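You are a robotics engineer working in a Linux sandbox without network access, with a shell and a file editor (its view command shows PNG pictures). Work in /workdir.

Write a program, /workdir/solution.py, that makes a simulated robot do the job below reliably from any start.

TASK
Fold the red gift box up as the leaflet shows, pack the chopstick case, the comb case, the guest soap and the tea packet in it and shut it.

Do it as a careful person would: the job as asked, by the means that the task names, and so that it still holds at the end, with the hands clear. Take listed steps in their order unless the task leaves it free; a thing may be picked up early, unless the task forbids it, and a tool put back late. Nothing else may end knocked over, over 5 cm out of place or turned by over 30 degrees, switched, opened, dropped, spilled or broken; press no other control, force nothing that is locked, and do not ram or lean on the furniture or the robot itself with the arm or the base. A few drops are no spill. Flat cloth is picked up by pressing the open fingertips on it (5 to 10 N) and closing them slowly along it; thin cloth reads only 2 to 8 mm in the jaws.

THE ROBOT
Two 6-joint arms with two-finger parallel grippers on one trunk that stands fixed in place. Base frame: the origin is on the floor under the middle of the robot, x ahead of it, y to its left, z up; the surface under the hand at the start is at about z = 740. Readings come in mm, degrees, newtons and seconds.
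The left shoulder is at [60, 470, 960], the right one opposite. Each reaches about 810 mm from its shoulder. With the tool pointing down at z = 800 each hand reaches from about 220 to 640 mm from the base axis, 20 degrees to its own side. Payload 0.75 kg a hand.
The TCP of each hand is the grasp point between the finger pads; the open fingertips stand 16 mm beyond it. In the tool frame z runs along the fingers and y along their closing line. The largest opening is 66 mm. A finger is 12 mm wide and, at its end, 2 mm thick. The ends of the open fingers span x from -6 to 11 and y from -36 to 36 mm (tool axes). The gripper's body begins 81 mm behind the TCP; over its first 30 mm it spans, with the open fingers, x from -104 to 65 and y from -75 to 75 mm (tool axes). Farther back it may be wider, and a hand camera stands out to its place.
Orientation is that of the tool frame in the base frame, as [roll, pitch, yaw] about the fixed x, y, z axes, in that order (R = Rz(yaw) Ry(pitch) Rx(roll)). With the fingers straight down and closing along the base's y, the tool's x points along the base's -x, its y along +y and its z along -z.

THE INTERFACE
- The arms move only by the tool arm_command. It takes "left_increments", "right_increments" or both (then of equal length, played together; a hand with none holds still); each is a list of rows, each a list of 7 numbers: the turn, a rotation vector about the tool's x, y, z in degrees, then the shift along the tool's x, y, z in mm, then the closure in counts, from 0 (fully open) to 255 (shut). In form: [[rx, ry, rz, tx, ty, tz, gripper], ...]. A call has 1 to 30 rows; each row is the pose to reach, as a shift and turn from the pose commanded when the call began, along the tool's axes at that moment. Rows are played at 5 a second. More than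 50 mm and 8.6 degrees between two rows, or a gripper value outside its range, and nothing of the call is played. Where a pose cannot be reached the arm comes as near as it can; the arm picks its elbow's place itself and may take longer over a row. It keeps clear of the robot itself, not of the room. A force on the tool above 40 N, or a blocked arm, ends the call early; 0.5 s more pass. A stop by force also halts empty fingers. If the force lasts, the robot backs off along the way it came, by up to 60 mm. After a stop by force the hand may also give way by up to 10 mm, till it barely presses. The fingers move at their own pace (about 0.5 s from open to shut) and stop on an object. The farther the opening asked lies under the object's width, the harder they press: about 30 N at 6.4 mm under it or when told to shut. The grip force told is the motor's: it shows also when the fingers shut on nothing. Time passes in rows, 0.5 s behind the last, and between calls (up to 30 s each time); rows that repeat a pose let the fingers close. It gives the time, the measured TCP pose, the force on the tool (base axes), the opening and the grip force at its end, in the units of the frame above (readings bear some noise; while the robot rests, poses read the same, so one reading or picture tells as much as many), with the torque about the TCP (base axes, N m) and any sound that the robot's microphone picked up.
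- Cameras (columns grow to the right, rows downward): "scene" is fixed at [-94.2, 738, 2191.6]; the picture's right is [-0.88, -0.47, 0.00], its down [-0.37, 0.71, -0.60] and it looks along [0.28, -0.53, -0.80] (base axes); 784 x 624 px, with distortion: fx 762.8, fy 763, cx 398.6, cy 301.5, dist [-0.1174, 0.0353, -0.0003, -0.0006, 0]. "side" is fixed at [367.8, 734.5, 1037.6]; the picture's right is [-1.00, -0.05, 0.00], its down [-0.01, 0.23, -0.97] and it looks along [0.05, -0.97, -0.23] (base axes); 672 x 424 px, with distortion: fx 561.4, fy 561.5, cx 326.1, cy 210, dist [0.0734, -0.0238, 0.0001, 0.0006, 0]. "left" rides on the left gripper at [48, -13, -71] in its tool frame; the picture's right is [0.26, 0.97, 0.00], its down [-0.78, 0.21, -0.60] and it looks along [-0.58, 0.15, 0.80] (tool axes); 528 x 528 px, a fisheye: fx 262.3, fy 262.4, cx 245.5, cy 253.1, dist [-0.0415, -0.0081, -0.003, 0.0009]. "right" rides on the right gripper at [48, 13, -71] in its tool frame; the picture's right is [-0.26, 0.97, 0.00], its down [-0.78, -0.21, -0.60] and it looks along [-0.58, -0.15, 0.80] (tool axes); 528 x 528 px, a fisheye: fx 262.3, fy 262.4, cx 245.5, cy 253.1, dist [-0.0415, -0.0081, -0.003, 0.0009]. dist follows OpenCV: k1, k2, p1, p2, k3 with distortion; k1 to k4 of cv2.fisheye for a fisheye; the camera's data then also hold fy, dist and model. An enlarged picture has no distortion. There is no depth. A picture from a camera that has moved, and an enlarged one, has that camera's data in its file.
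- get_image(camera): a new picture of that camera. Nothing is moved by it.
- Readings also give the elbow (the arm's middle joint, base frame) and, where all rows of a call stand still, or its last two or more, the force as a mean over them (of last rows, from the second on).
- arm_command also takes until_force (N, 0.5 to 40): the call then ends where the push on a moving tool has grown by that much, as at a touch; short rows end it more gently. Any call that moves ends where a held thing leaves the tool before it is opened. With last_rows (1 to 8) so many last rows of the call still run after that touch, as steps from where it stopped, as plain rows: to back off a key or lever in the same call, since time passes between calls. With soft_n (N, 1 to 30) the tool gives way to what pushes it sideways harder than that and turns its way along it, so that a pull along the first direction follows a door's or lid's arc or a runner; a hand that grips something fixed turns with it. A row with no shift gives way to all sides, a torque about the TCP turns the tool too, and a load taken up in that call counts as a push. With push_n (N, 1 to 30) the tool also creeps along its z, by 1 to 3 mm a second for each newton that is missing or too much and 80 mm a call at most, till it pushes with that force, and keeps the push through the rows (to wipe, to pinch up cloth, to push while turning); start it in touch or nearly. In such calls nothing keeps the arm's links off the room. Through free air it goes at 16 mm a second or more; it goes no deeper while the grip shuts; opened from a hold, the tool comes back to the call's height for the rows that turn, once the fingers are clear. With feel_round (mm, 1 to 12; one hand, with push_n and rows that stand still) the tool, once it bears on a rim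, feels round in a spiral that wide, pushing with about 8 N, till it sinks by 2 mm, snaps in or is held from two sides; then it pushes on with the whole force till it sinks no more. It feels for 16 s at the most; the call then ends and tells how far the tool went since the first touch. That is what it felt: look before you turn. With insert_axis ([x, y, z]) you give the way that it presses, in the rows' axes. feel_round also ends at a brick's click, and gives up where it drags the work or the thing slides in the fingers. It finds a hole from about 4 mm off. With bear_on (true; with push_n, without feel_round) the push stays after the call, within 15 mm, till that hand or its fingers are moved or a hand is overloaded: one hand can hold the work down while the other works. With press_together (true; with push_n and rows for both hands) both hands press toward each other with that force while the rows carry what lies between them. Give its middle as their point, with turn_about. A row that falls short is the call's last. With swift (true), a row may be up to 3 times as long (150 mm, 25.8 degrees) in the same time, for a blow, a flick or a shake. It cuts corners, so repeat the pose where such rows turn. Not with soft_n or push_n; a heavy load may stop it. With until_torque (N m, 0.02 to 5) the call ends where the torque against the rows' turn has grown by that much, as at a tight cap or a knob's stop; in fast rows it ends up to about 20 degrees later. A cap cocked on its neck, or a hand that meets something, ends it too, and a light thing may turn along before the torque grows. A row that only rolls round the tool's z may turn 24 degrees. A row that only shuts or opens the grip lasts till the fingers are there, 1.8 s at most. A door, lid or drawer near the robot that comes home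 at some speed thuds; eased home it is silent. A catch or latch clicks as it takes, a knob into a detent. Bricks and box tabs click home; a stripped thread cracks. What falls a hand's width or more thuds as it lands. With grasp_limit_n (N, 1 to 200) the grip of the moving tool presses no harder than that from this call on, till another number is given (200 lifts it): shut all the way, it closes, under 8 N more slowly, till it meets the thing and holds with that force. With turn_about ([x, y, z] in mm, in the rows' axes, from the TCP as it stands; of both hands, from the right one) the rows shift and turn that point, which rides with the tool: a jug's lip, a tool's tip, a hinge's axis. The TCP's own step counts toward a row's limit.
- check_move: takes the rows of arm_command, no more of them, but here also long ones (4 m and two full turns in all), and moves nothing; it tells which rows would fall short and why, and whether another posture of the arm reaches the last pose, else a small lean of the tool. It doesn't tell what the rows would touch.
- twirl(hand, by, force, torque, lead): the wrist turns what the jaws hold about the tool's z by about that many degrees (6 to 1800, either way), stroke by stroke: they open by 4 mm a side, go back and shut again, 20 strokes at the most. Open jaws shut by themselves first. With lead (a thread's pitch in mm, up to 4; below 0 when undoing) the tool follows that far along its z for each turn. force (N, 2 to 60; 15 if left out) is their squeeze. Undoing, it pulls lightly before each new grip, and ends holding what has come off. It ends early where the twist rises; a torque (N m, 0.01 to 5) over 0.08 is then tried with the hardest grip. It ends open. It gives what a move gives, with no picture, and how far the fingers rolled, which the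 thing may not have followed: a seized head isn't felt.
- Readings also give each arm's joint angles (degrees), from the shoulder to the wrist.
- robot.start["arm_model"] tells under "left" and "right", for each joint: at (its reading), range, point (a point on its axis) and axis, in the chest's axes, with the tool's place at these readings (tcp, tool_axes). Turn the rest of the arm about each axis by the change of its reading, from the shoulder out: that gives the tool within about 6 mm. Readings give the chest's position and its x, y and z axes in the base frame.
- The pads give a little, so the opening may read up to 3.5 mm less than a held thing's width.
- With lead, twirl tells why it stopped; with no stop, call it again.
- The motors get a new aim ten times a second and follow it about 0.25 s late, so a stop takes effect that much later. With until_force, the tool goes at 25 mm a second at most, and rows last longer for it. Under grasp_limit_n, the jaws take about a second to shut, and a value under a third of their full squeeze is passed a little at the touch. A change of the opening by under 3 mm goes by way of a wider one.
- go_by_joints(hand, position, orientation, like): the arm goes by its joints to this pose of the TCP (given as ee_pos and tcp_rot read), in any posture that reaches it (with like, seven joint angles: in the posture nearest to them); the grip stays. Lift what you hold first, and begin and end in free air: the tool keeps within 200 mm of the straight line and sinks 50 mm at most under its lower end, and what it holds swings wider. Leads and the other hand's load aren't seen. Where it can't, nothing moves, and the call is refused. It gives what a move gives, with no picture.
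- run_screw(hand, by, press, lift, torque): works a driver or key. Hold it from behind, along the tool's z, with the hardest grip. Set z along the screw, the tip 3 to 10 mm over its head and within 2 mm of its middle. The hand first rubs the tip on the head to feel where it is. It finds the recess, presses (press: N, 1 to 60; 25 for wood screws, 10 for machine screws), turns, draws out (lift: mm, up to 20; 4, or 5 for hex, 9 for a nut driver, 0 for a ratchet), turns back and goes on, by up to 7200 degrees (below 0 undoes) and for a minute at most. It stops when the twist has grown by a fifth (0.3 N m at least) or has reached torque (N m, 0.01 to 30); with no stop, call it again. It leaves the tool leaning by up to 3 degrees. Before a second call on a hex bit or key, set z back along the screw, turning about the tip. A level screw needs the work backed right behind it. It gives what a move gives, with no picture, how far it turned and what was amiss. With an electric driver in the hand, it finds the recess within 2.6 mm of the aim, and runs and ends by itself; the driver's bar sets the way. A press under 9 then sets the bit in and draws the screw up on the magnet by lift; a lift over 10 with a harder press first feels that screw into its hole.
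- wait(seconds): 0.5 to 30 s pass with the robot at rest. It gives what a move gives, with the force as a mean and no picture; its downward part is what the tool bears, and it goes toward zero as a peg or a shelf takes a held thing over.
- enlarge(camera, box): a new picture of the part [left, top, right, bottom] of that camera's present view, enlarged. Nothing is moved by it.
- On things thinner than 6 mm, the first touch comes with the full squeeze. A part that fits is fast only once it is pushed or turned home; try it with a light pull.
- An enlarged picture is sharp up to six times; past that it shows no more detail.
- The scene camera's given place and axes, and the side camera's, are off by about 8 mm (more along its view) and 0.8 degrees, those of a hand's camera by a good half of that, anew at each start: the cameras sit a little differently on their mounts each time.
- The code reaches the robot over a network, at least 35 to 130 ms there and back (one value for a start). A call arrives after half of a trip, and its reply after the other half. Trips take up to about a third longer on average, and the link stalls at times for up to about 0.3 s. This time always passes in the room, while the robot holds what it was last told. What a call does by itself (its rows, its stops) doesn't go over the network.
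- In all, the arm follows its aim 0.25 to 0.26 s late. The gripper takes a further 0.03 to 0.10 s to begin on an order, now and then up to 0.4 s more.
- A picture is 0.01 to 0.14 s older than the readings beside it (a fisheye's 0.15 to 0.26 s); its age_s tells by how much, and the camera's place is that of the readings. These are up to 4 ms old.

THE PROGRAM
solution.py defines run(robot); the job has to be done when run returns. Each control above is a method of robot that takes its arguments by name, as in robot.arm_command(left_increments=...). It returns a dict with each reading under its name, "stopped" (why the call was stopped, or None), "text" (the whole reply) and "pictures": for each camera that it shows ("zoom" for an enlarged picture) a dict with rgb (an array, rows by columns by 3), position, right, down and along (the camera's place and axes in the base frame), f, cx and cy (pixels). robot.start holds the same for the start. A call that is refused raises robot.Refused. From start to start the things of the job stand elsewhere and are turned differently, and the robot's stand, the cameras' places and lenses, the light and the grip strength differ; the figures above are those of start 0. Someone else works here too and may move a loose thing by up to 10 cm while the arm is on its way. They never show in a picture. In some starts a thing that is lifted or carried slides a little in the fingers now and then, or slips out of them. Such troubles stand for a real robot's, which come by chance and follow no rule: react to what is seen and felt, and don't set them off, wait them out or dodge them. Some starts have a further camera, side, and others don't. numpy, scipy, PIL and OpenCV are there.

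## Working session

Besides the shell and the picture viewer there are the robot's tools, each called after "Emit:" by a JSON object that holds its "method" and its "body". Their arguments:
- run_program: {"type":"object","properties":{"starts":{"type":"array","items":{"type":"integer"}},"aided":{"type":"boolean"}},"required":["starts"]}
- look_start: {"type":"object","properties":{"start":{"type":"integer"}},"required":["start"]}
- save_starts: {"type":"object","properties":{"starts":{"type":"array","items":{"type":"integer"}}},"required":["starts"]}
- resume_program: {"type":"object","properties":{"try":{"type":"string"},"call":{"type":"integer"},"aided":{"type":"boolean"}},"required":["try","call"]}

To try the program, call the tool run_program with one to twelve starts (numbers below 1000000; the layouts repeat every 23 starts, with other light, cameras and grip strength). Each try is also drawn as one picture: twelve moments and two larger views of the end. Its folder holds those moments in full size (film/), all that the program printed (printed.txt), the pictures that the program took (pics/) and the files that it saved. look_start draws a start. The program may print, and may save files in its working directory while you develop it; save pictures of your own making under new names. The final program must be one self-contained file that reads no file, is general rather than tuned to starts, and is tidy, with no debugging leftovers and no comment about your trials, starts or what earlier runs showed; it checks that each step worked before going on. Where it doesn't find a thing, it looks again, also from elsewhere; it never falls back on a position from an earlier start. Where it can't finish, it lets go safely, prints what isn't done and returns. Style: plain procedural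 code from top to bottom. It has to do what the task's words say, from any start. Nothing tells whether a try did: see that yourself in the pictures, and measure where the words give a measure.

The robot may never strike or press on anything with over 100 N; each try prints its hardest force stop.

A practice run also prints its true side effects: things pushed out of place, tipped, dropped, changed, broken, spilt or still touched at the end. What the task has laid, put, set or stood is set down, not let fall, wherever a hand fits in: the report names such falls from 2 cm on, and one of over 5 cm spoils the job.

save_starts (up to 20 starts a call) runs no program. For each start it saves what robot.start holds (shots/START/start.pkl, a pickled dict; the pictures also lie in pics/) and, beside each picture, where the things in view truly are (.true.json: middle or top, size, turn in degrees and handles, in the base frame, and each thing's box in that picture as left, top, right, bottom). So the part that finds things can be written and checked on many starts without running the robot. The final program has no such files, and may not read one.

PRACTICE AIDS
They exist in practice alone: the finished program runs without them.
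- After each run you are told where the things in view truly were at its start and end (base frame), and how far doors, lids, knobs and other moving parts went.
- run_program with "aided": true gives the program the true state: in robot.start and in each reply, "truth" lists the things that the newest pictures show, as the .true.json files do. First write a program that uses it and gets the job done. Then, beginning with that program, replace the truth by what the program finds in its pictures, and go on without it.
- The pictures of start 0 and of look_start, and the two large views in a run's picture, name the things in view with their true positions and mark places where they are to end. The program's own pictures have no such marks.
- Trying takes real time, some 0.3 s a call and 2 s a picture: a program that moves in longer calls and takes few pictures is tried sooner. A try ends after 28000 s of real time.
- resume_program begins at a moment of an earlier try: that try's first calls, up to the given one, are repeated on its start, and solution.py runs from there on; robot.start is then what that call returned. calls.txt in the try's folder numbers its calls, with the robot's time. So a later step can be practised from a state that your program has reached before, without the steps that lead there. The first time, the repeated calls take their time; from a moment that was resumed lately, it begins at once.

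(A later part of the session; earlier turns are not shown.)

```bash
cd /workdir; cat src/e_calib.py src/f_things.py src/g_hold.py
```

```text
# ---------------------------------------------------------------- getting ready

PARK = {'right': vec(250, -400, 985)}


def choose_park():
    """Choose the place for the left hand at which its arm hides least of the table from the scene camera."""
    eye = camera_pose(STATE['robot'].start['pictures']['scene'])[1]
    rays = GRID[15:150:10, 130:330:10].reshape(-1, 3) - eye
    rays /= np.linalg.norm(rays, axis=1)[:, None]

    def hidden(place):
        joints = chain('left', joints_for('left', place, tool(0, 0, 0)))[2]
        arm = np.linspace(joints, np.vstack([joints[1:], place]), 6).reshape(-1, 1, 3) - eye
        return (np.linalg.norm(np.cross(arm, rays), axis=2).min(0) < 65).sum()

    PARK['left'] = min((vec(x, y, 985) for x, y in ((280, 420), (480, 480), (400, 830), (240, 860))), key=hidden)


def park(hand):
    p, R = aim(hand)
    move(hand, [(vec(p[0], p[1], max(p[2], 930)), R)], 200)
    swing(hand, [(PARK[hand], tool(0, 0, 0))], OPEN)


def vantage_pose(hand):
    """Where the hand's camera sees the whole box between the open fingers."""
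    s = SIDE[hand]
    return vec(BOX['x'] + 10, BOX['y'] + 260 * s, TABLE + 235), tool(90 * s, 42, 0)


def find_blank():
    """Find the flat blank with the scene camera; gives the picture that shows it."""
    picture = take('scene')
    place = best_place(top_view(picture, card_evidence(picture), 0), [(1, p[3]) for p in PANELS.values()], range(-180, 180, 8))
    BOX.update(zip(BOX, place[1:]))
    picture = zoom(at(70, 0, 0), 270)
    x, _, agreed = match([picture], dict(x=8, y=8, yaw=4), [FIXED])
    if agreed.sum() < 100:
        raise Failed('the flat box is not to be seen')
    BOX.update(zip(BOX, x))
    return picture


def fit_arms(hands, seen):
    """Joint offsets, shifts, camera mounts and the blank's place that explain what the hands saw and felt of it."""
    spread = np.r_[30, 30, 1.2, np.tile(vec(0.7, 0.7, 0.7, 4, 4, 4, 7, 7, 1.5, 4, 4, 4, 0.5, 0.5, 0.5), len(hands))]

    def errors(x):
        BOX.update(zip(BOX, seen + x[:3]))
        (B, b), result = frames(BOX)['base'], []
        for hand, values in zip(hands, x[3:].reshape(-1, 15)):
            ARM[hand].update(offset=values[:6], shift=values[6:9], mount=values[9:])
            for q, R, t, root in ARM[hand]['views']:
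                Rm, tm = hand_camera(hand, q)
                result.extend(root @ np.r_[tm - B @ t - b, turn_vector(Rm @ R.T @ B.T)])
            for q in ARM[hand]['touches']:
                p, R = tip_at(hand, q)
                result.append((p[2] - drop(R) - TABLE - CARD) / 0.1)
        return np.r_[result, x / spread]

    start = np.concatenate([vec(BOX['x'], BOX['y'], BOX['yaw']) - seen,
                            *[ARM[hand][key] for hand in hands for key in ('offset', 'shift', 'mount')]])
    fit = least_squares(errors, start, loss='soft_l1', f_scale=2, x_scale=spread, ftol=1e-4)
    return np.sqrt(np.mean(errors(fit.x) ** 2))


def viewpoints(hand):
    """Postures for the hand like those it will work in: about the blank, then over its own side of the table."""
    s, poses = SIDE[hand], [vantage_pose(hand)]
    for x, y, z, azimuth, tilt, spin in (
            (330, 30, 900, 130, 25, -30), (400, 0, 860, 170, 35, -10), (330, -10, 830, 110, 35, 20),
            (300, 40, 850, 80, 25, 50), (370, 60, 880, 110, 5, 0), (390, 20, 830, 120, 25, -60),
            (310, 0, 870, 140, 35, -100), (290, -20, 840, 100, 30, -60)):
        p, R = vec(x + 0.5 * (BOX['x'] - 350), s * y + 0.6 * BOX['y'], z), tool(s * azimuth, tilt, s * spin)
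        while joints_for(hand, p, R) is None or joints_for(hand, p, R)[2] < 25:
            p = p + 10 * unit(vec(60, 470 * s, z) - p)
        poses.append((p, R))
    return poses + [(vec(x, 300 * s - 100, 970), tool(0, 0, 0)) for x in (510, 330)]


def calibrate(hand, seen):
    """Look at the flat blank from many postures and learn where the hand truly is; gives the pictures."""
    arm, pictures = ARM[hand], []
    arm.update(views=[], touches=[])
    for pose in viewpoints(hand):
        (move if pictures else swing)(hand, [pose])
        rest()
        note_rest(hand)
        pictures.append(take(hand))
        slack = vec(10, 10, 10, 4, 4, 4) if arm['views'] else vec(20, 20, 10, 4, 4, 4)
        x, covariance, agreed = match(pictures[-1:], {}, [slack])
        print('   view', hand, agreed.sum(), len(agreed), x[-6:])  #dev
        if agreed.sum() > 60 and agreed.mean() > 0.75:
            (R, t), (B, b) = corrected(pictures[-1]['pose'], x[-6:]), frames(BOX)['base']
            root = np.linalg.cholesky(np.linalg.inv(covariance[-6:, -6:] + np.diag(vec(.3, .3, .3, .07, .07, .07) ** 2)))
            arm['views'].append((pictures[-1]['joints'], B.T @ R, B.T @ (t - b), root.T))
            fit_arms([hand], seen)
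    park(hand)
    brightness = np.percentile([p['rgb'][..., 0] / np.percentile(p['rgb'][..., 0], 85) for p in pictures], 75, axis=0)
    arm['blind'] = cv2.dilate(np.uint8(brightness < 0.45), np.ones((7, 7))) > 0
    return pictures


def calibrate_all():
    """Bring both hands and the scene camera into one frame by way of the blank; gives the pictures taken."""
    for _ in range(3):
        find_blank()
        seen = vec(BOX['x'], BOX['y'], BOX['yaw'])
        pictures = calibrate('left', seen) + calibrate('right', seen)
        picture = find_blank()
        moved = np.abs(vec(BOX['x'], BOX['y'], BOX['yaw']) - seen) > (1.5, 1.5, 0.5)
        error = fit_arms(list(SIDE), seen)
        print('calibrated', moved, error, seen, vec(BOX['x'], BOX['y'], BOX['yaw']))  #dev
        if not moved.any() and error < 2.5 and min(len(ARM[hand]['views']) for hand in SIDE) >= 6:
            picture['pose'] = camera_pose(picture)
            STATE['scene error'] = match([picture], {}, [vec(10, 10, 10, 0.8, 0.8, 0.8)])[0][-6:]
            for picture in pictures:
                picture['pose'] = hand_camera(picture['camera'], picture['joints'])
            return pictures, seen
    raise Failed('the hands could not take their bearings from the blank')


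def touch_blank(hand):
    """Feel the height of the blank with the fingertips."""
    s = SIDE[hand]
    R = tool(s * 110, 35 if hand == 'left' else 15, 0)
    swing(hand, [(at(0, 70 * s, 130), R)], SHUT)
    move(hand, [(at(0, 70 * s, 30), R)], 150)
    move(hand, [(at(0, 70 * s, -4), R)], 30)
    ARM[hand]['touches'].append(read_joints(hand))
    move(hand, [(at(0, 70 * s, 60), R)])
    park(hand)


# ---------------------------------------------------------------- the things on the table

# name: length, width, height
ITEMS = {'guest soap': (62, 40, 18), 'tea packet': (58, 42, 18), 'comb case': (85, 36, 16),
         'chopstick case': (140, 26, 17)}
# name: x, y, yaw of each that lies on the table
LYING = {}


def colours(picture):
    """Masks of the pixels that look like the bare table and like each of the things to pack."""
    if 'colours' not in picture:
        f = np.log(cv2.GaussianBlur(picture['rgb'].astype(np.float32), (0, 0), 0.8) + 3)
        f = np.stack([f[..., 1], f[..., 0] - f[..., 1], f[..., 2] - f[..., 1]], -1)
        table = top_view(picture, f, 0)[10:150:2, 40:340:2].reshape(-1, 3)
        table = table[table[:, 0] > np.percentile(table[table[:, 0] > 0, 0], 90) - 0.3]
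        light, red, blue = np.moveaxis(f - np.median(table, axis=0), -1, 0)
        uneven = cv2.morphologyEx(light, cv2.MORPH_GRADIENT, np.ones((3, 3))) > 0.07
        uneven = cv2.morphologyEx(np.uint8(uneven), cv2.MORPH_CLOSE, np.ones((9, 9))) > 0
        masks = {'table': (light > -0.6) & (np.abs(red) < 0.1) & (np.abs(blue) < 0.12),
                 'bare': (light > -0.6) & (np.abs(red) < 0.07) & (np.abs(blue) < 0.055) & ~uneven,
                 'guest soap': (red > 0.14) & (blue > 0.08) & (blue > 0.25 * red),
                 'tea packet': (blue < -0.5) & (red < 0.55) & (light > -1),
                 'comb case': (red < -0.3) & (blue < 0.1),
                 'chopstick case': (np.abs(red) < 0.4) & ((light < -0.8) | ((blue > 0.12) & (red < 0.05))),
                 'card': (red > 0.55) & (np.abs(blue) < 0.4)}
        seen = ~ARM[picture['camera']]['blind'] if picture['camera'] in SIDE else True
        picture['colours'] = {name: np.float32(mask & seen) for name, mask in masks.items()}
    return picture['colours']


def footprint(name, place=(0, 0, 0), margin=0):
    """The corners of a lying thing's outline."""
    half = vec(*ITEMS[name][:2]) / 2 + margin
    return vec((1, 1), (-1, 1), (-1, -1), (1, -1)) * half @ rot(Z, place[2])[:2, :2].T + place[:2]


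def find_item(name, pictures, near=None):
    """Where a thing lies, as x, y, yaw, searched for everywhere or near a place; None if it does not show."""
    height = ITEMS[name][2]
    shown, bare = (np.sum([top_view(p, sum(colours(p)[n] for n in names), height / 2) for p in pictures], 0)
                   for names in ([name], ['table', 'card']))
    allowed = (GRID[..., 0] > 230) & (near is None or np.linalg.norm(GRID[..., :2] - near[:2], axis=2) < 130)
    score, *place = best_place((shown - bare) / (shown + bare + 0.2), [(-1, footprint(name, margin=9)), (1, footprint(name))],
                               range(0, 180, 10), allowed)

    def covers(place):
        corners, total = np.vstack([np.c_[footprint(name, place), [TABLE + z] * 4] for z in (0, height)]), vec(0, 0, 0)
        for picture in pictures:
            hull = cv2.convexHull(np.float32(project(picture, corners)))[:, 0]
            low, high = np.int32(np.clip([hull.min(0), hull.max(0) + 2], 0, picture['rgb'].shape[1::-1]))
            if np.all(high > low):
                mask = np.zeros((high - low)[::-1], np.uint8)
                cv2.fillConvexPoly(mask, np.int32(16 * (hull - low)), 1, shift=4)
                total += [(colours(picture)[n][low[1]:high[1], low[0]:high[0]] * mask).sum() for n in (name, 'table', 'card')]
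        return total[0] - total[1] - total[2], total[0] / (total.sum() + 1)

    place = vec(*place)
    for step in (4, 4, 2, 2, 1, 1, 0.5):
        for axis in np.eye(3):
            place = max((place + k * step * axis for k in (0, -1, 1)), key=lambda option: covers(option)[0])
    STATE['found'] = score, covers(place)[1]
    print('   find', name, '%.2f %.2f' % (score, covers(place)[1]), place)  #dev
    return place if score > 0.4 and covers(place)[1] > 0.7 else None


def survey(pictures):
    """Find what stands on the table: the space above which no picture shows the bare table or the blank."""
    heights = np.arange(8, 230, 12)
    points = GRID[4::2, ::2, None] + heights[:, None] * Z
    bare, seen = np.zeros(points.shape[:3]), np.zeros(points.shape[:3])
    R, t = rim_frames(BOX)
    for picture in pictures:
        blank = silhouette(picture, np.einsum('nij,nj->ni', R, RIM_CORNER) + t, picture['pose'], 1)
        free = np.maximum(colours(picture)['bare'], cv2.dilate(colours(picture)['card'] * blank, np.ones((9, 9))))
        visible = np.float32(~ARM[picture['camera']]['blind']) if picture['camera'] in SIDE else np.ones_like(free)
        pixels = project(picture, points.reshape(len(points), -1, 3)).astype(np.float32)
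        for total, values in ((bare, free), (seen, visible)):
            total += cv2.remap(values, pixels[..., 0], pixels[..., 1], cv2.INTER_NEAREST).reshape(total.shape)
    solid = np.logical_and.accumulate(bare <= 0.15 * seen, axis=2)
    for name, place in LYING.items():
        solid[distance_to(name, place, points[:, :, 0]) < 9] = False
    STATE['solid'] = points[solid & ~binary_erosion(solid, border_value=1)]


def distance_to(name, place, points):
    """How far points lie from a lying thing, seen from above."""
    local = (points[..., :2] - place[:2]) @ rot(Z, place[2])[:2, :2]
    return np.linalg.norm(np.maximum(np.abs(local) - vec(*ITEMS[name][:2]) / 2, 0), axis=-1)


# ---------------------------------------------------------------- holding, sliding and lifting the card

def way(u, v, w=0):
    """The room's direction for a direction in box axes."""
    return rot(Z, BOX['yaw']) @ vec(u, v, w)


def press(spots, force, grip=SHUT):
    """Set the fingertips on the card, {hand: (u, v, axes)}, and press with that force."""
    move_both({hand: [(at(u, v, 25), R)] for hand, (u, v, R) in spots.items()}, 150, dict.fromkeys(spots, grip))
    move_both({hand: [(at(u, v, CARD + drop(R) - 0.5), R)] for hand, (u, v, R) in spots.items()}, 40)
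    play({hand: [ARM[hand]['aim']] * 3 for hand in spots}, None, dict.fromkeys(spots, -force * Z))


def slide_box(x, y, yaw):
    """Draw the card over the table under both hands' fingertips."""
    press({'left': (10, 130, tool(110, 10, -20)), 'right': (30, -130, tool(-110, 0, 20))}, 5)
    spots = {hand: in_box(tip(hand)[0]) * vec(1, 1, 0) for hand in SIDE}
    start, goal = vec(BOX['x'], BOX['y'], BOX['yaw']), vec(x, y, yaw)
    paths = {hand: [vec(*pose[:2], aim(hand)[0][2]) + rot(Z, pose[2]) @ spots[hand]
                    for pose in np.linspace(start, goal, 5)[1:]] for hand in SIDE}
    drags = {}
    for hand in SIDE:
        ahead = unit(paths[hand][-1] - aim(hand)[0])
        force = 11 - 5 * ahead @ unit(aim(hand)[0] - vec(60, 470 * SIDE[hand], TABLE))
        drags[hand] = force * (0.5 * ahead - Z)
    play({hand: [ARM[hand]['aim']] for hand in SIDE}, None, drags)
    move_together({hand: [(p, None) for p in paths[hand]] for hand in SIDE}, 40)
    move_together({hand: [(aim(hand)[0] + (paths[hand][-1] - tip(hand)[0]) * vec(1, 1, 0), None)] for hand in SIDE}, 25)
    left, right = tip('left')[0], tip('right')[0]
    line, was = left - right, spots['left'] - spots['right']
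    yaw = np.degrees(np.arctan2(was[0], was[1]) - np.arctan2(line[0], line[1]))
    centre = (left + right - rot(Z, yaw) @ (spots['left'] + spots['right'])) / 2
    BOX.update(x=centre[0], y=centre[1], yaw=yaw)
    let_go('left', 'right')


def let_go(*hands, height=40):
    """Take the push off without drawing the card along, and lift the hands."""
    for hand in hands:
        ARM[hand]['aim'] = read_joints(hand)
    play({hand: plan(hand, [(tip(hand)[0] + 2 * Z, None)], 10, 2) for hand in hands}, None, dict.fromkeys(hands, np.zeros(3)))
    move_both({hand: [(aim(hand)[0] + height * Z, None)] for hand in hands})
```

```bash
cd /workdir; cat src/h_fold.py src/i_pack.py
```

```text
# ---------------------------------------------------------------- folding the tray

def flap_pose(hand, x, z, tilt, gap, spin=0, u=-8):
    """The hand leaned outward, its outer fingertip x inside the side's crease and z over the table."""
    s = SIDE[hand]
    return at(u, s * (100.5 - x), z) + gap / 2 * way(0, -s * cosd(tilt), sind(tilt)), lean(90 * s, tilt, spin)


def trace(hand, steps, speed, spin=0, u=-8, force=None):
    """Lead the outer fingertip through the steps (x, z, tilt, gap)."""
    for x, z, tilt, gap in steps:
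        move(hand, [flap_pose(hand, x, z, tilt, gap, spin, u)], speed, counts(gap),
             None if force is None else force * way(0, -SIDE[hand]), gradual=True)
        repf('%d %d' % (x, z), hand)  #dev


def round_knee(angle, radius, tilt, gap):
    """The step that has the fingertip on the inner wall while that swings about the slightly raised outer wall's end."""
    return -56.5 - radius * cosd(angle) - sind(angle), 9 + radius * sind(angle) - 1.5 * cosd(angle), tilt, gap


def lift_flap(hand):
    """Stroke the side flap's edge off the table, hook under it and bend the inner wall up."""
    swing(hand, [flap_pose(hand, -150, 70, 3, 66)], OPEN)
    for tilt, reach, force in ((3, -115.3, 8), (28, -113.3, 4)):
        level = 1.3 * (tilt > 3)
        move(hand, [flap_pose(hand, -127, 8 + level, tilt, 66, 0, -2)])
        trace(hand, [(-125, level - 2, tilt, 66)], 30, u=-2)
        trace(hand, [(reach, level - 1.5, tilt, 66)], 15, force=force)
        if tilt == 3:
            trace(hand, [(reach, 6, tilt, 66)], 15)
            trace(hand, [(-126, 6, tilt, 66)], 30, force=0)
    for step, force in (((-113, 8, 24, 66), 3), ((-112, 18, 16, 66), 3), ((-109, 30, 9, 66), 2), ((-102, 36, 8, 66), 0)):
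        flap(hand, 8, step[1])  #dev
        trace(hand, [step], 30, force=force)
    flap(hand, 8, 60)  #dev
    trace(hand, [round_knee(50, 50, 8, 50), round_knee(70, 47, 8, 36)], 30)


def take_handle():
    """Pinch the right inner wall upright, to tip the blank by it."""
    flap('right', 2, 80)  #dev
    trace('right', [round_knee(90, 40, 2, 24), (-63.5, 21, 0, 10)], 40, u=0)
    return at(0, -160, 21), lean(-90, 0, 0)


def crease_walls():
    """Pin the front and then the back wall and tip the rest of the blank, so that each keeps a slope."""
    p0, R0 = take_handle()
    for name, end, before, most, pin in (('front', -1, 20, 50, (-102, 25, lean(92, 30, -90))),
                                         ('back', 1, 29, 74, (104, 70, lean(92, 33, 5)))):
        mark('crease ' + name)  #dev
        R1, crease = rot(way(0, -end), before) @ R0, at(56 * end, 0, CARD / 2)

        def tip_through(first, last):
            turns = [rot(way(0, end), angle) for angle in np.linspace(first, last, 6)[1:]]
            move('right', [(crease + Q @ (p0 - crease), Q @ R1) for Q in turns], 50)
            rep('tip %d' % last, 'right', name, 'right outer', 'right top', 'right inner')  #dev

        set_grip('right', counts(10))
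        move('right', [(p0, R1)], 60)
        set_grip('right', SHUT)
        let_go('left')
        press({'left': pin}, 14)
        free = 0.535 * (most - 8.5)
        tip_through(0, most)
        dump('tipped', 'left')  #dev
        rest(2)
        tip_through(most, free)
        let_go('left', height=30)
        move('left', [(aim('left')[0] + way(0, 130, 90), None)])
        tip_through(free, 0)
        BOX[name] = free
        if end < 0:
            press({'left': (0, 60, lean(92, 30, -30))}, 14)
    hold_left_flap()
    set_grip('right', counts(30))
    move('right', [(p0 + way(-15, -25, 30), None), (p0 + way(-30, -30, 75), None)], 60)
    flap('right', 2, 47)  #dev


def hold_left_flap():
    move('left', [(at(0, 158, 70), lean(88, 40, -90))], grip=OPEN)
    press({'left': (0, 158, lean(88, 40, -90))}, 22, OPEN)


def raise_back_wall():
    """Take the lid's side between the open jaws and swing it far over, so that the back wall stays upright."""
    def fork(angle, off=-12, skew=25, dip=2, r=112):
        return on_wall(1, angle, r, -84, off), rot(way(0, -1), angle) @ lean(skew - 90, 90 - dip, skew + 180)

    p, R = fork(BOX['back'], -13, 15, 7)
    move('right', [(at(-10, -200, 120), lean(-90, 15, -70)), (at(110, -200, 120), lean(-80, 50, -150)),
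                   (p + way(0, -70, 40), R), (p + way(0, -70, 0), R)], grip=OPEN)
    move('right', [(p, R)], 60)
    set_grip('right', 160)
    move('right', [fork(45, skew=20), fork(62), fork(80), fork(98), fork(115, skew=28, dip=0),
                   fork(135, -12, 30, -5, 118), fork(151, -12, 32, -12, 122)], 60)
    rep('over', 'right', 'back', 'lid')  #dev
    rest(30)
    move('right', [fork(130, skew=30, dip=-3), fork(105, dip=0), fork(82, 0)], 60)
    BOX['back'] = 84
    withdraw('right', 85, grip=80)


def raise_front_wall():
    """Hook one finger under the front wall's edge and fold it far over, so that it stays upright."""
    def hook(angle, depth, gap):
        R = lean(180, 16, 90)
        p = on_wall(-1, angle, 56.6, -30, 0.75) + depth * R[:, 2] if angle < 70 \
            else on_wall(-1, angle, 56.6 - depth, -30, 0.75)
        return p + gap / 2 * way(cosd(16), 0, sind(16)), R

    p, R = hook(BOX['front'], 18, 66)
    swing('right', [(at(-60, -230, 150), lean(-90, 10, 0)), (p + way(-5, 0) - 60 * R[:, 2], R)], OPEN)
    move('right', [(p + way(-5, 0), R)], 50)
    move('right', [(p, R)], 20)
    move('right', [hook(30, 16, 66), hook(45, 13, 66), hook(70, 10, 66), hook(90, 10, 66)], 40)
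    set_grip('right', 60)
    move('right', [hook(angle, 10, 50) for angle in (110, 130, 150)], 40)
    rep('over', 'right', 'front')  #dev
    rest(30)
    move('right', [hook(angle, 10, 50) for angle in (125, 100, 72)], 60)
    BOX['front'] = 85
    move('right', [(aim('right')[0] + 60 * Z, None)])


def hold_inside():
    """Press on the floor with the right hand, whose flank then keeps the front wall from tipping in."""
    R = lean(-90, 0, 180)
    swing('right', [(at(-25, -70, 110), R)], 60)
    move('right', [(at(-25, -70, 25), R)])
    press({'right': (-34, -70, R)}, 20, 60)


def fold_ear(hand, wall):
    """Push the ear far round with the shut fingertips; each step is (angle, height, distance, azimuth, tilt, spin)."""
    s, end, name = SIDE[hand], 1 if wall == 'back' else -1, '%s %s ear' % (hand, wall)
    mark(name)  #dev
    if name == 'right back ear':
        steps = ((0, 36, 14, 76, 50, 0), (15, 36, 6, 80, 50, 0), (40, 36, 6, 85, 48, 0), (80, 36, 6, 90, 42, 0),
                 (110, 36, 6, 94, 41, 0), (135, 36, 6, 98, 41, 0), (150, 36, 5, 100, 42, 0))
    elif wall == 'back':
        steps = ((0, 25, 14, 76, 52, 0), (15, 24, 6, 80, 52, 0), (40, 22, 6, 85, 51, 0), (80, 16, 6, 90, 48, 0),
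                 (110, 14, 6, 96, 48, 0), (135, 14, 6, 99, 48, 0), (150, 14, 5, 100, 48, 0))
    else:
        steps = ((0, 20, 14, 165, 24, 0), (15, 20, 6, 160, 22, -5), (40, 18, 6, 145, 19, -40),
                 (80, 16, 6, 120, 18, -100), (110, 14, 6, 90, 21, -150), (135, 14, 6, 75, 24, -170),
                 (150, 14, 5, 65, 24, -175))

    def poses(steps, more=0):
        return [(on_panel(name, end * (56 + height), s * 138.5, -off - more, angle),
                 lean(s * azimuth, tilt, s * spin)) for angle, height, off, azimuth, tilt, spin in steps]

    p, R = poses(steps)[0]
    swing(hand, [(p + 70 * Z, R)], SHUT)
    move(hand, [(p, R)], 80)
    blend(name, 150)  #dev
    move(hand, poses(steps[1:]), 50)
    blend()  #dev
    rep('over', hand, name, wall)  #dev
    rest(10)
    BOX[name] = 88
    move(hand, poses(steps[-2:2:-1], 3), 80)
    move(hand, [(aim(hand)[0] + way(0, 15 * s) - 70 * aim(hand)[1][:, 2], None)])
    rep('out', hand, name, wall)  #dev


def right_the_back_wall():
    R = lean(90, 50, 0)
    move('left', [(at(40, 185, 115), R), (on_wall(1, 68, 120, 170, 17), R), (on_wall(1, 68, 120, 124, 17), R)])
    move('left', [(on_wall(1, angle, 120, 124, 17), R) for angle in (80, 91, 78)], 50)
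    move('left', [(on_wall(1, 78, 120, 175, 14), R)])
    swing('left', [(at(-20, 200, 110), lean(110, 25, 0))])


def right_the_front_wall():
    R = lean(160, 22, -30)
    swing('left', [(on_wall(-1, 66, 45, 82, 10) + 60 * Z, R)])
    move('left', [(on_wall(-1, 66, 45, 82, 10), R)])
    move('left', [(on_wall(-1, angle, 45, 82, off), R) for angle, off in ((80, 6), (90, 5), (72, 8))], 50)
    move('left', [(aim('left')[0] + 70 * Z, R)])


def leave_flap(hand):
    flap(hand, 2, 40)  #dev
    trace(hand, [round_knee(95, 44, 8, 36), round_knee(60, 44, 8, 50), (-120, 34, 8, 66)], 60)


def bend_knee(hand):
    """Bend both creases of the wall's top well, and lift the outer wall so that a finger fits under it."""
    def clamp(outer, inner, r=38):
        return flap_pose(hand, -58 * cosd(outer) - r * cosd(inner), 58 * sind(outer) + r * sind(inner) + 2,
                         90 - inner, 0, 180)

    swing(hand, [flap_pose(hand, -124, 95, 10, 66, 180)], OPEN)
    trace(hand, [(-124, 10, 10, 66), (-112, 13, 10, 66), (-102, 26, 10, 66)], 60, 180)
    flap(hand, 8, 80)  #dev
    trace(hand, [round_knee(50, 44, 10, 56), round_knee(70, 44, 10, 44), round_knee(90, 42, 12, 40),
                 round_knee(112, 42, 16, 40), (-31, 34, 25, 32), (-27, 26, 28, 24)], 45, 180)
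    rest(3)
    trace(hand, [(-34, 38, 22, 32), round_knee(92, 34, 4, 20)], 50, 180)
    move(hand, [clamp(3, 88)], 30, SHUT, gradual=True)
    repf('shut', hand)  #dev
    move(hand, [clamp(15, 92), clamp(30, 98), clamp(52, 100), clamp(22, 98)], 40)
    set_grip(hand, OPEN)


def roll_side(hand):
    """Stand the outer wall up with one finger and roll the inner wall down with the other."""
    flap(hand, 18, 82); mark('under')  #dev
    trace(hand, [(-70, 12, 20, 66), (-55, 13, 22, 66)], 50, 180)
    for angle in (35, 50, 65, 78, 89):
        flap(hand, angle, 82); mark('outer')  #dev
        trace(hand, [(-53 * cosd(angle) - sind(angle), 53 * sind(angle) - cosd(angle), 27, 66)], 40, 180)
    flap(hand, 90, 90, 80); mark('roll')  #dev
    STATE['clicks'] = 0
    trace(hand, [(-2, 50, 27, 50), (-1, 38, 24, 50), (-1, 27, 15, 42), (-1, 17, 5, 30), (-1, 10, 0, 24)], 20, 180)
    for gap in (5, 3.5, 5.5, 0):
        for z, force in ((19, 0), (10, 12)):
            move(hand, [flap_pose(hand, -2, z, 0, 6, 180)], 8, counts(gap), -force * Z, True)
            repf('%s %s clicks %d' % (gap, z, STATE['clicks']), hand)  #dev
        dry_clicks()  #dev
        if STATE['clicks'] >= 2:
            set_grip(hand, SHUT)
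            flap(hand, 90, 90, 90)  #dev
            return
        move(hand, [flap_pose(hand, -1, 10, 0, 16, 180)], 20, counts(16), np.zeros(3))
    raise Failed('the %s side wall did not click home' % hand)


def carry_box(hand, x, y, yaw):
    """Draw the box over the table by the side wall that the hand holds."""
    p, R = aim(hand)
    spot, Q = in_box(p), rot(Z, yaw - BOX['yaw'])
    BOX.update(x=x, y=y, yaw=yaw)
    move(hand, [(at(*spot), Q @ R)], 60)
    push(hand, -16 * Z)


# ---------------------------------------------------------------- picking and placing

# name: u, v, the height it rests at, the direction of its length, how far from its middle the hand stands along u
PLACES = {'guest soap': (-2, 52, CARD, 0, -9), 'tea packet': (-2, -52, CARD, 0, -9), 'comb case': (1, 0, CARD, 0, -12),
          'chopstick case': (-14, 0, CARD + 18, 90, 0)}

HAND_POINTS = np.array([(x, y, -d) for d, xs, ys in ((0, (0,), (-33, 0, 33)), (50, (-22, 22), (-55, 0, 55)),
                                                     (90, (-22, 20, 62), (-26, 0, 26)), (90, (-22, 20), (-76, -50, 50, 76)),
                                                     (115, (-113, -90, -65), (-23, 0, 23))) for x in xs for y in ys])
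TALL = [(vec(542, 335, 740), vec(20, 115, 145)), (vec(325, 295, 740), vec(11, 11, 80)), (vec(415, 295, 740), vec(11, 11, 80))]


def ease(hand, p, R):
    """How far the joints stay from where the arm works badly, in degrees; below zero it is no good."""
    q = joints_for(hand, p, R)
    return -99 if q is None else min(q[2] - 35, q[4] - 25, 122 - q[4], 64 - q[1], 165 - abs(q[5]))


def room(p, R):
    """How far the hand stays from the things that stand in its way."""
    points = p + HAND_POINTS @ R.T
    return min(np.linalg.norm(np.maximum(np.abs(points - middle) - half, 0), axis=1).min() for middle, half in TALL) - 8


def grips_on(item):
    """Ways to take a lying thing across its width, the plainest first: (cost, direction of its length, axes)."""
    ways = []
    for flip in (0, 180):
        for skew in (0, -12, 12, -24, 24):
            for along in (0, -8, 8, -16, 16, -24, 24, -32, 32):
                for across in (0, -8, 8):
                    spin = item['yaw'] + flip + skew
                    R = rot(Z, spin) @ rot(X, across) @ tool(0, along, 0)
                    ways.append((abs(along) + 2.5 * abs(across) + 1.5 * abs(skew), spin, R))
    return sorted(ways, key=lambda way: way[0])


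def take_item(hand, name, p, R):
    """Close the jaws on the thing at p and lift it."""
    width = ITEMS[name][1]
    move(hand, [(vec(*aim(hand)[0][:2], max(aim(hand)[0][2], TABLE + 150)), None)])
    swing(hand, [(vec(*p[:2], TABLE + 150), R)], OPEN)
    move(hand, [(p + 35 * Z, R)])
    move(hand, [(p, R)], 40)
    set_grip(hand, SHUT, grasp_limit_n=20)
    STATE['carrying'] = True
    rep('took', hand)  #dev
    move(hand, [(p + 20 * Z, R)], 40)
    move(hand, [(vec(*p[:2], TABLE + 110), R)])


def set_down(hand, name, p, R):
    move(hand, [(p - 15 * R[:, 2], R)], 80)
    move(hand, [(p - 2 * Z, R)], 20)
    rep('down', hand)  #dev
    STATE['carrying'] = False
    set_grip(hand, counts(ITEMS[name][1] + 6), grasp_limit_n=200)


def stand_by(hand):
    """Take the hand out sideways, clear of the box and its lid."""
    move(hand, [(at(-40, 220 * SIDE[hand], 150), None)])


def pack(name, item):
    hand = 'left' if item['y'] > BOX['y'] else 'right'
    STATE['packer'] = hand
    u, v, floor, direction, offset = PLACES[name]
    for cost, spin, R in grips_on(item):
        for goal in (180,) if direction == 0 else (90, -90):
            low = 5 + ITEMS[name][1] / 2 * abs(R[2, 1])
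            p = vec(item['x'], item['y'], TABLE + low) - offset * vec(cosd(spin), sind(spin), 0)
            p1 = at(u + offset, v, floor + low + abs(v) / 20)
            R1 = rot(way(1, 0), 8 * np.sign(v)) @ rot(Z, BOX['yaw'] + goal - spin) @ R
            if min(ease(hand, p, R), ease(hand, p1, R1), room(p, R)) > 0 and R1[:, 2] @ way(1, 0) > -0.05 and R1[2, 2] < -0.95:
                print(name, hand, cost, joints_for(hand, p, R), joints_for(hand, p1, R1))  #dev
                mark(name)  #dev
                take_item(hand, name, p, R)
                way_in = [(at(-40, 220 * SIDE[hand], 110), R1), (at(-40, 0.8 * v, 105), R1), (p1 - 65 * R1[:, 2], R1)]
                swing(hand, way_in[:1])
                move(hand, way_in[1:])
                set_down(hand, name, p1, R1)
                move(hand, way_in[::-1], 100)
                return
    raise Failed('no way to take the ' + name)
```

```bash
cd /workdir; cat src/j_lid.py src/m_main.py; cat dev/y2.py dev/z1.py
```

```text
# ---------------------------------------------------------------- the lid

def on_lid(slope, r, v, off):
    """The point r along the lid, which rises at that slope from its hinge, off its outer face."""
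    hinge = on_wall(1, BOX['back'], 57, v, 0)
    return hinge + way(-r * cosd(slope) + off * sind(slope), 0, r * sind(slope) + off * cosd(slope))


def on_tuck(slope, bend, d, v, off):
    """The point d along the tuck flap, which is bent by that much, off its outer face."""
    a = slope - bend
    return on_lid(slope, 109, v, 0) + way(-d * cosd(a) + off * sind(a), 0, d * sind(a) + off * cosd(a))


def lid_state(slope, bend):  #dev
    BOX.update(lid=180 - BOX['back'] - slope, tuck=bend)  #dev


def hold_wall(hand):
    """Pinch a finished side wall and keep it down on the table."""
    R = lean(0, 0, 180)
    swing(hand, [(at(-40, 200 * SIDE[hand], 130), R)], counts(30))
    move(hand, [(at(-28, 98 * SIDE[hand], 90), R)])
    move(hand, [(at(-28, 98 * SIDE[hand], 30), R)], 80)
    set_grip(hand, SHUT)
    push(hand, -14 * Z)


def leave_wall(hand):
    ARM[hand]['aim'] = read_joints(hand)
    play({hand: [ARM[hand]['aim']] * 3}, {hand: counts(24)}, {hand: np.zeros(3)})
    move(hand, [(aim(hand)[0] * vec(1, 1, 0) + (TABLE + 110) * Z, None)], 80)
    stand_by(hand)
    regain(hand)


def bend_tuck(hand):
    """Pinch the tuck flap from the side and roll the wrist to crease it."""
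    s, slope = SIDE[hand], 180 - BOX['back'] - BOX['lid']

    def pinch(bend, v=72):
        return on_tuck(slope, bend, 30, s * v, 0), rot(way(0, -1), bend + 90 - slope) @ lean(90 * s, 90, 90 * s)

    p, R = pinch(0, 150)
    swing(hand, [(p + 50 * Z, R)], counts(50))
    move(hand, [pinch(0, 110), pinch(0)], 80)
    set_grip(hand, SHUT)
    blend('tuck', 112)  #dev
    move(hand, [pinch(bend) for bend in (25, 50, 75, 100, 112)], 60)
    rep('tuck over', hand, 'tuck', 'lid', 'back')  #dev
    blend('tuck', 52)  #dev
    move(hand, [pinch(80), pinch(52)], 60)
    blend()  #dev
    BOX['tuck'] = 52
    set_grip(hand, counts(24))
    move(hand, [pinch(52, 115), (pinch(52, 170)[0] + 40 * Z, None)])


def fold_wing(hand):
    """Push the wing far round with the shut fingertips, so that it keeps a right angle."""
    s, name = SIDE[hand], hand + ' wing'

    def pose(angle, off, azimuth):
        return on_panel(name, 113 + 54, s * (92.7 + 39), -off, angle), lean(s * azimuth, 62, -90 * s)

    steps = ((0, 16, 74), (15, 6, 76), (40, 4, 80), (80, 4, 90), (110, 4, 96), (135, 3, 100), (155, 1, 104))
    p, R = pose(*steps[0])
    swing(hand, [(p + way(0, 40 * s, 50), R)], SHUT)
    move(hand, [(p, R)], 80)
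    blend(name, 155)  #dev
    move(hand, [pose(*step) for step in steps[1:]], 50)
    blend()  #dev
    rep('over', hand, name, 'lid', 'back')  #dev
    rest(10)
    BOX[name] = 88
    move(hand, [pose(135, 8, 100), pose(110, 8, 96), pose(80, 10, 90)], 80)
    withdraw(hand, 60)
    rep('out', hand, name, 'lid', 'back')  #dev


def steer(slope, bend, d, gap):
    """The left hand astride the lid's corner: one fingertip d along the tuck flap, the other on the lid."""
    forward = np.degrees(np.arcsin((d * sind(bend) - 4 * cosd(bend) + 2.5) / gap)) - slope
    R = rot(way(0, -1), forward) @ lean(90, np.interp(slope, (35, 85), (12, 52)), -90)
    corner = 5 * abs(R[:, 0] @ way(sind(slope - bend), 0, cosd(slope - bend)))
    return on_tuck(slope, bend, d, 8, 1.5 + corner) + gap / 2 * way(cosd(forward), 0, sind(forward)), R


def back_the_box():
    """Set the right fingertips behind the back wall, so that the box cannot slide away."""
    wrist = unit(way(0.47, -0.6, 0.66))
    across = unit(np.cross(way(1, 0), wrist))
    R = np.stack([np.cross(across, -wrist), across, -wrist], 1)
    if R[:, 0] @ way(1, 0) > 0:
        R = R @ rot(Z, 180)
    p = on_wall(1, BOX['back'], 32, -5, 6)
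    swing('right', [(p + way(40, -160, 60), R)], counts(40))
    move('right', [(p + way(18, -30, 15), R)])
    move('right', [(p, R)], 25)


def shut_lid():
    def go(slope, bend, d, gap):
        lid_state(slope, bend); mark('steer %d' % slope)  #dev
        force = (bend > 50) * way(1.2 * cosd(slope), 0, -3.5)
        move('left', [steer(slope, bend, d, gap)], 30, counts(gap), force, True)
        rep('steer %d %d' % (slope, bend), 'left', 'lid', 'tuck', 'left wing', 'right wing', 'back', 'front')  #dev

    slope = 180 - BOX['back'] - BOX['lid']
    p, R = steer(slope, 46, 38, 66)
    swing('left', [(p + way(10, 150, 30), R)], OPEN)
    move('left', [(p + way(12, 30, 14), R), (p + way(8, 0, 8), R)])
    for step in ((slope, 46, 38, 66), (slope - 12, 58, 38, 66), (74, 74, 37, 62), (66, 88, 36, 58), (60, 98, 35, 54)):
        go(*step)
    back_the_box()
    rep('backed','right')  #dev
    for step in ((50, 105, 34, 50), (40, 107, 33, 50), (30, 107, 33, 50), (18, 105, 32, 50)):
        go(*step)
    dump('entered')  #dev
    for slope, forward, gap in ((13, 13, 58), (7, 2, 66), (-1, -6, 66)):
        lid_state(slope, 85); mark('press')  #dev
        R = rot(way(0, -1), forward) @ lean(90, 12, -90)
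        move('left', [(on_lid(slope, 68, 8, 2) - gap / 2 * way(cosd(forward), 0, sind(forward)), R)], 20, counts(gap), -5 * Z, True)
        rep('press %d' % slope, 'left', 'lid', 'tuck', 'left wing', 'right wing', 'back', 'front')  #dev
    rest(20)
    dump('pressed')  #dev
    move('left', [(aim('left')[0] + 60 * Z, None)], 30, push=0 * Z)
    withdraw('right', 60)


# ---------------------------------------------------------------- the job

def vantage(hand):
    """Take the hand to where its camera sees the whole box."""
    s = SIDE[hand]
    swing(hand, [(at(-60, 190 * s, 130), lean(120 * s, 15, -60 * s))])
    rest()


def take_bearings():
    for hand in SIDE:
        print(hand, calibrate(hand))
        park(hand)
    dump('flat')  #dev
    for hand in SIDE:
        print(hand, touch_blank(hand))
        park(hand)


def place_blank():
    bring(378, -92, 0)


def crease():
    vantage('right')
    press({'left': (0, 10, tool(90, 35, 10))}, 18)
    look('right')
    lift_flap('right')
    dump('lifted', 'right')  #dev
    crease_walls()


def raise_back():
    vantage('right')
    look('right', 'front', 'back', 'lid')
    raise_back_wall()


def raise_front():
    vantage('right')
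    look('right', 'front', 'back', 'lid')
    raise_front_wall()


def fold_left_ears():
    vantage('right')
    look('right', 'front', 'back', 'lid')
    hold_inside()
    let_go('left', height=70)
    vantage('left')
    look('left', 'front', 'back', 'lid')
    fold_ear('left', 'back')
    right_the_back_wall()
    vantage('left')
    look('left', 'front', 'back', 'lid')
    fold_ear('left', 'front')
    right_the_front_wall()


def bend_left_flap():
    vantage('left')
    look('left', 'front', 'back', 'lid')
    lift_flap('left')
    dump('lifted', 'left')  #dev
    leave_flap('left')
    move('left', [(aim('left')[0] + 60 * Z, None)])
    vantage('left')
    look('left', 'front', 'back', 'lid')
    bend_knee('left')


def roll_left():
    dump('knee', 'left')  #dev
    roll_side('left')


def fold_right_ears():
    let_go('right', height=70)
    move('right', [(at(-30, -150, 130), None)])
    regain('right')
    carry_box('left', 420, 40, 0)
    vantage('right')
    look('right', 'front', 'back', 'lid')
    fold_ear('right', 'back')
    vantage('right')
    look('right', 'front', 'back', 'lid')
    fold_ear('right', 'front')


def bend_right_flap():
    vantage('right')
    look('right', 'front', 'back', 'lid')
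    bend_knee('right')


def roll_right():
    dump('knee', 'right')  #dev
    roll_side('right')


def bring_near():
    leave_wall('left')
    vantage('left')
    look('left', 'back', 'lid')
    carry_box('right', 345, -45, 0)
    leave_wall('right')
    vantage('right')
    look('right', 'back', 'lid')


def pack_all():
    for name in ITEMS:
        dump('items')  #dev
        pack(name, item_truth(name))
        hand = STATE['packer']
        vantage(hand)
        look(hand, 'back', 'lid')


def fold_tuck():
    hold_wall('right')
    vantage('left')
    look('left', 'back', 'lid')
    bend_tuck('left')


def fold_wings():
    vantage('left')
    look('left', 'back', 'lid')
    fold_wing('left')
    vantage('left')
    look('left', 'back', 'lid')
    hold_wall('left')
    leave_wall('right')
    vantage('right')
    look('right', 'back', 'lid')
    fold_wing('right')


def close_box():
    leave_wall('left')
    vantage('left')
    vantage('right')
    look('left', 'back', 'lid')
    stand_by('right')
    shut_lid()
    vantage('left')
    vantage('right')
    rest(20)
    look('left', 'back', 'lid')


JOB = (take_bearings, place_blank, crease, raise_back, raise_front, fold_left_ears, bend_left_flap, roll_left,
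       fold_right_ears, bend_right_flap, roll_right, bring_near, pack_all, fold_tuck, fold_wings, close_box)
def run(robot):
    import traceback
    boot(robot)
    try:
        for step in JOB:
            if phase(step.__name__): step()
        _print('DONE', round(STATE['reply']['clock']))
    except Exception as e:
        if 'DRY' in globals(): raise
        print(traceback.format_exc()); _print('FAILED in', STATE['phase'], STATE['robot'].n, repr(e)[:200])
        dump('failed')

_pack=pack
def pack(n,i):
    try: _pack(n,i)
    except Stopped: raise
    except Failed as e: _print('SKIPPED',e); STATE['carrying']=False

def run(robot):
    import traceback,time
    boot(robot)
    try:
        pictures, seen = calibrate_all()
        pictures += [take('scene'), zoom(vec(420,180,740),220), zoom(vec(470,-400,740),220)]
        save_pics('survey',pictures); truth('cal')
        for h in SIDE: touch_blank(h)
        e=fit_arms(list(SIDE),seen); b=STATE['robot'].truth['red gift box']
        _print('err %.2f'%e, vec(BOX['x']-b['centre'][0],BOX['y']-b['centre'][1],BOX['yaw']-b['yaw']-90),[len(ARM[h]['views']) for h in SIDE],'cpu %.0f'%time.process_time())
        for h in SIDE: print(h,ARM[h]['offset'],ARM[h]['shift'],ARM[h]['mount'])
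        checkpoint('cal')
    except Exception as e:
        print(traceback.format_exc()); _print('FAILED', repr(e)[:200])
```

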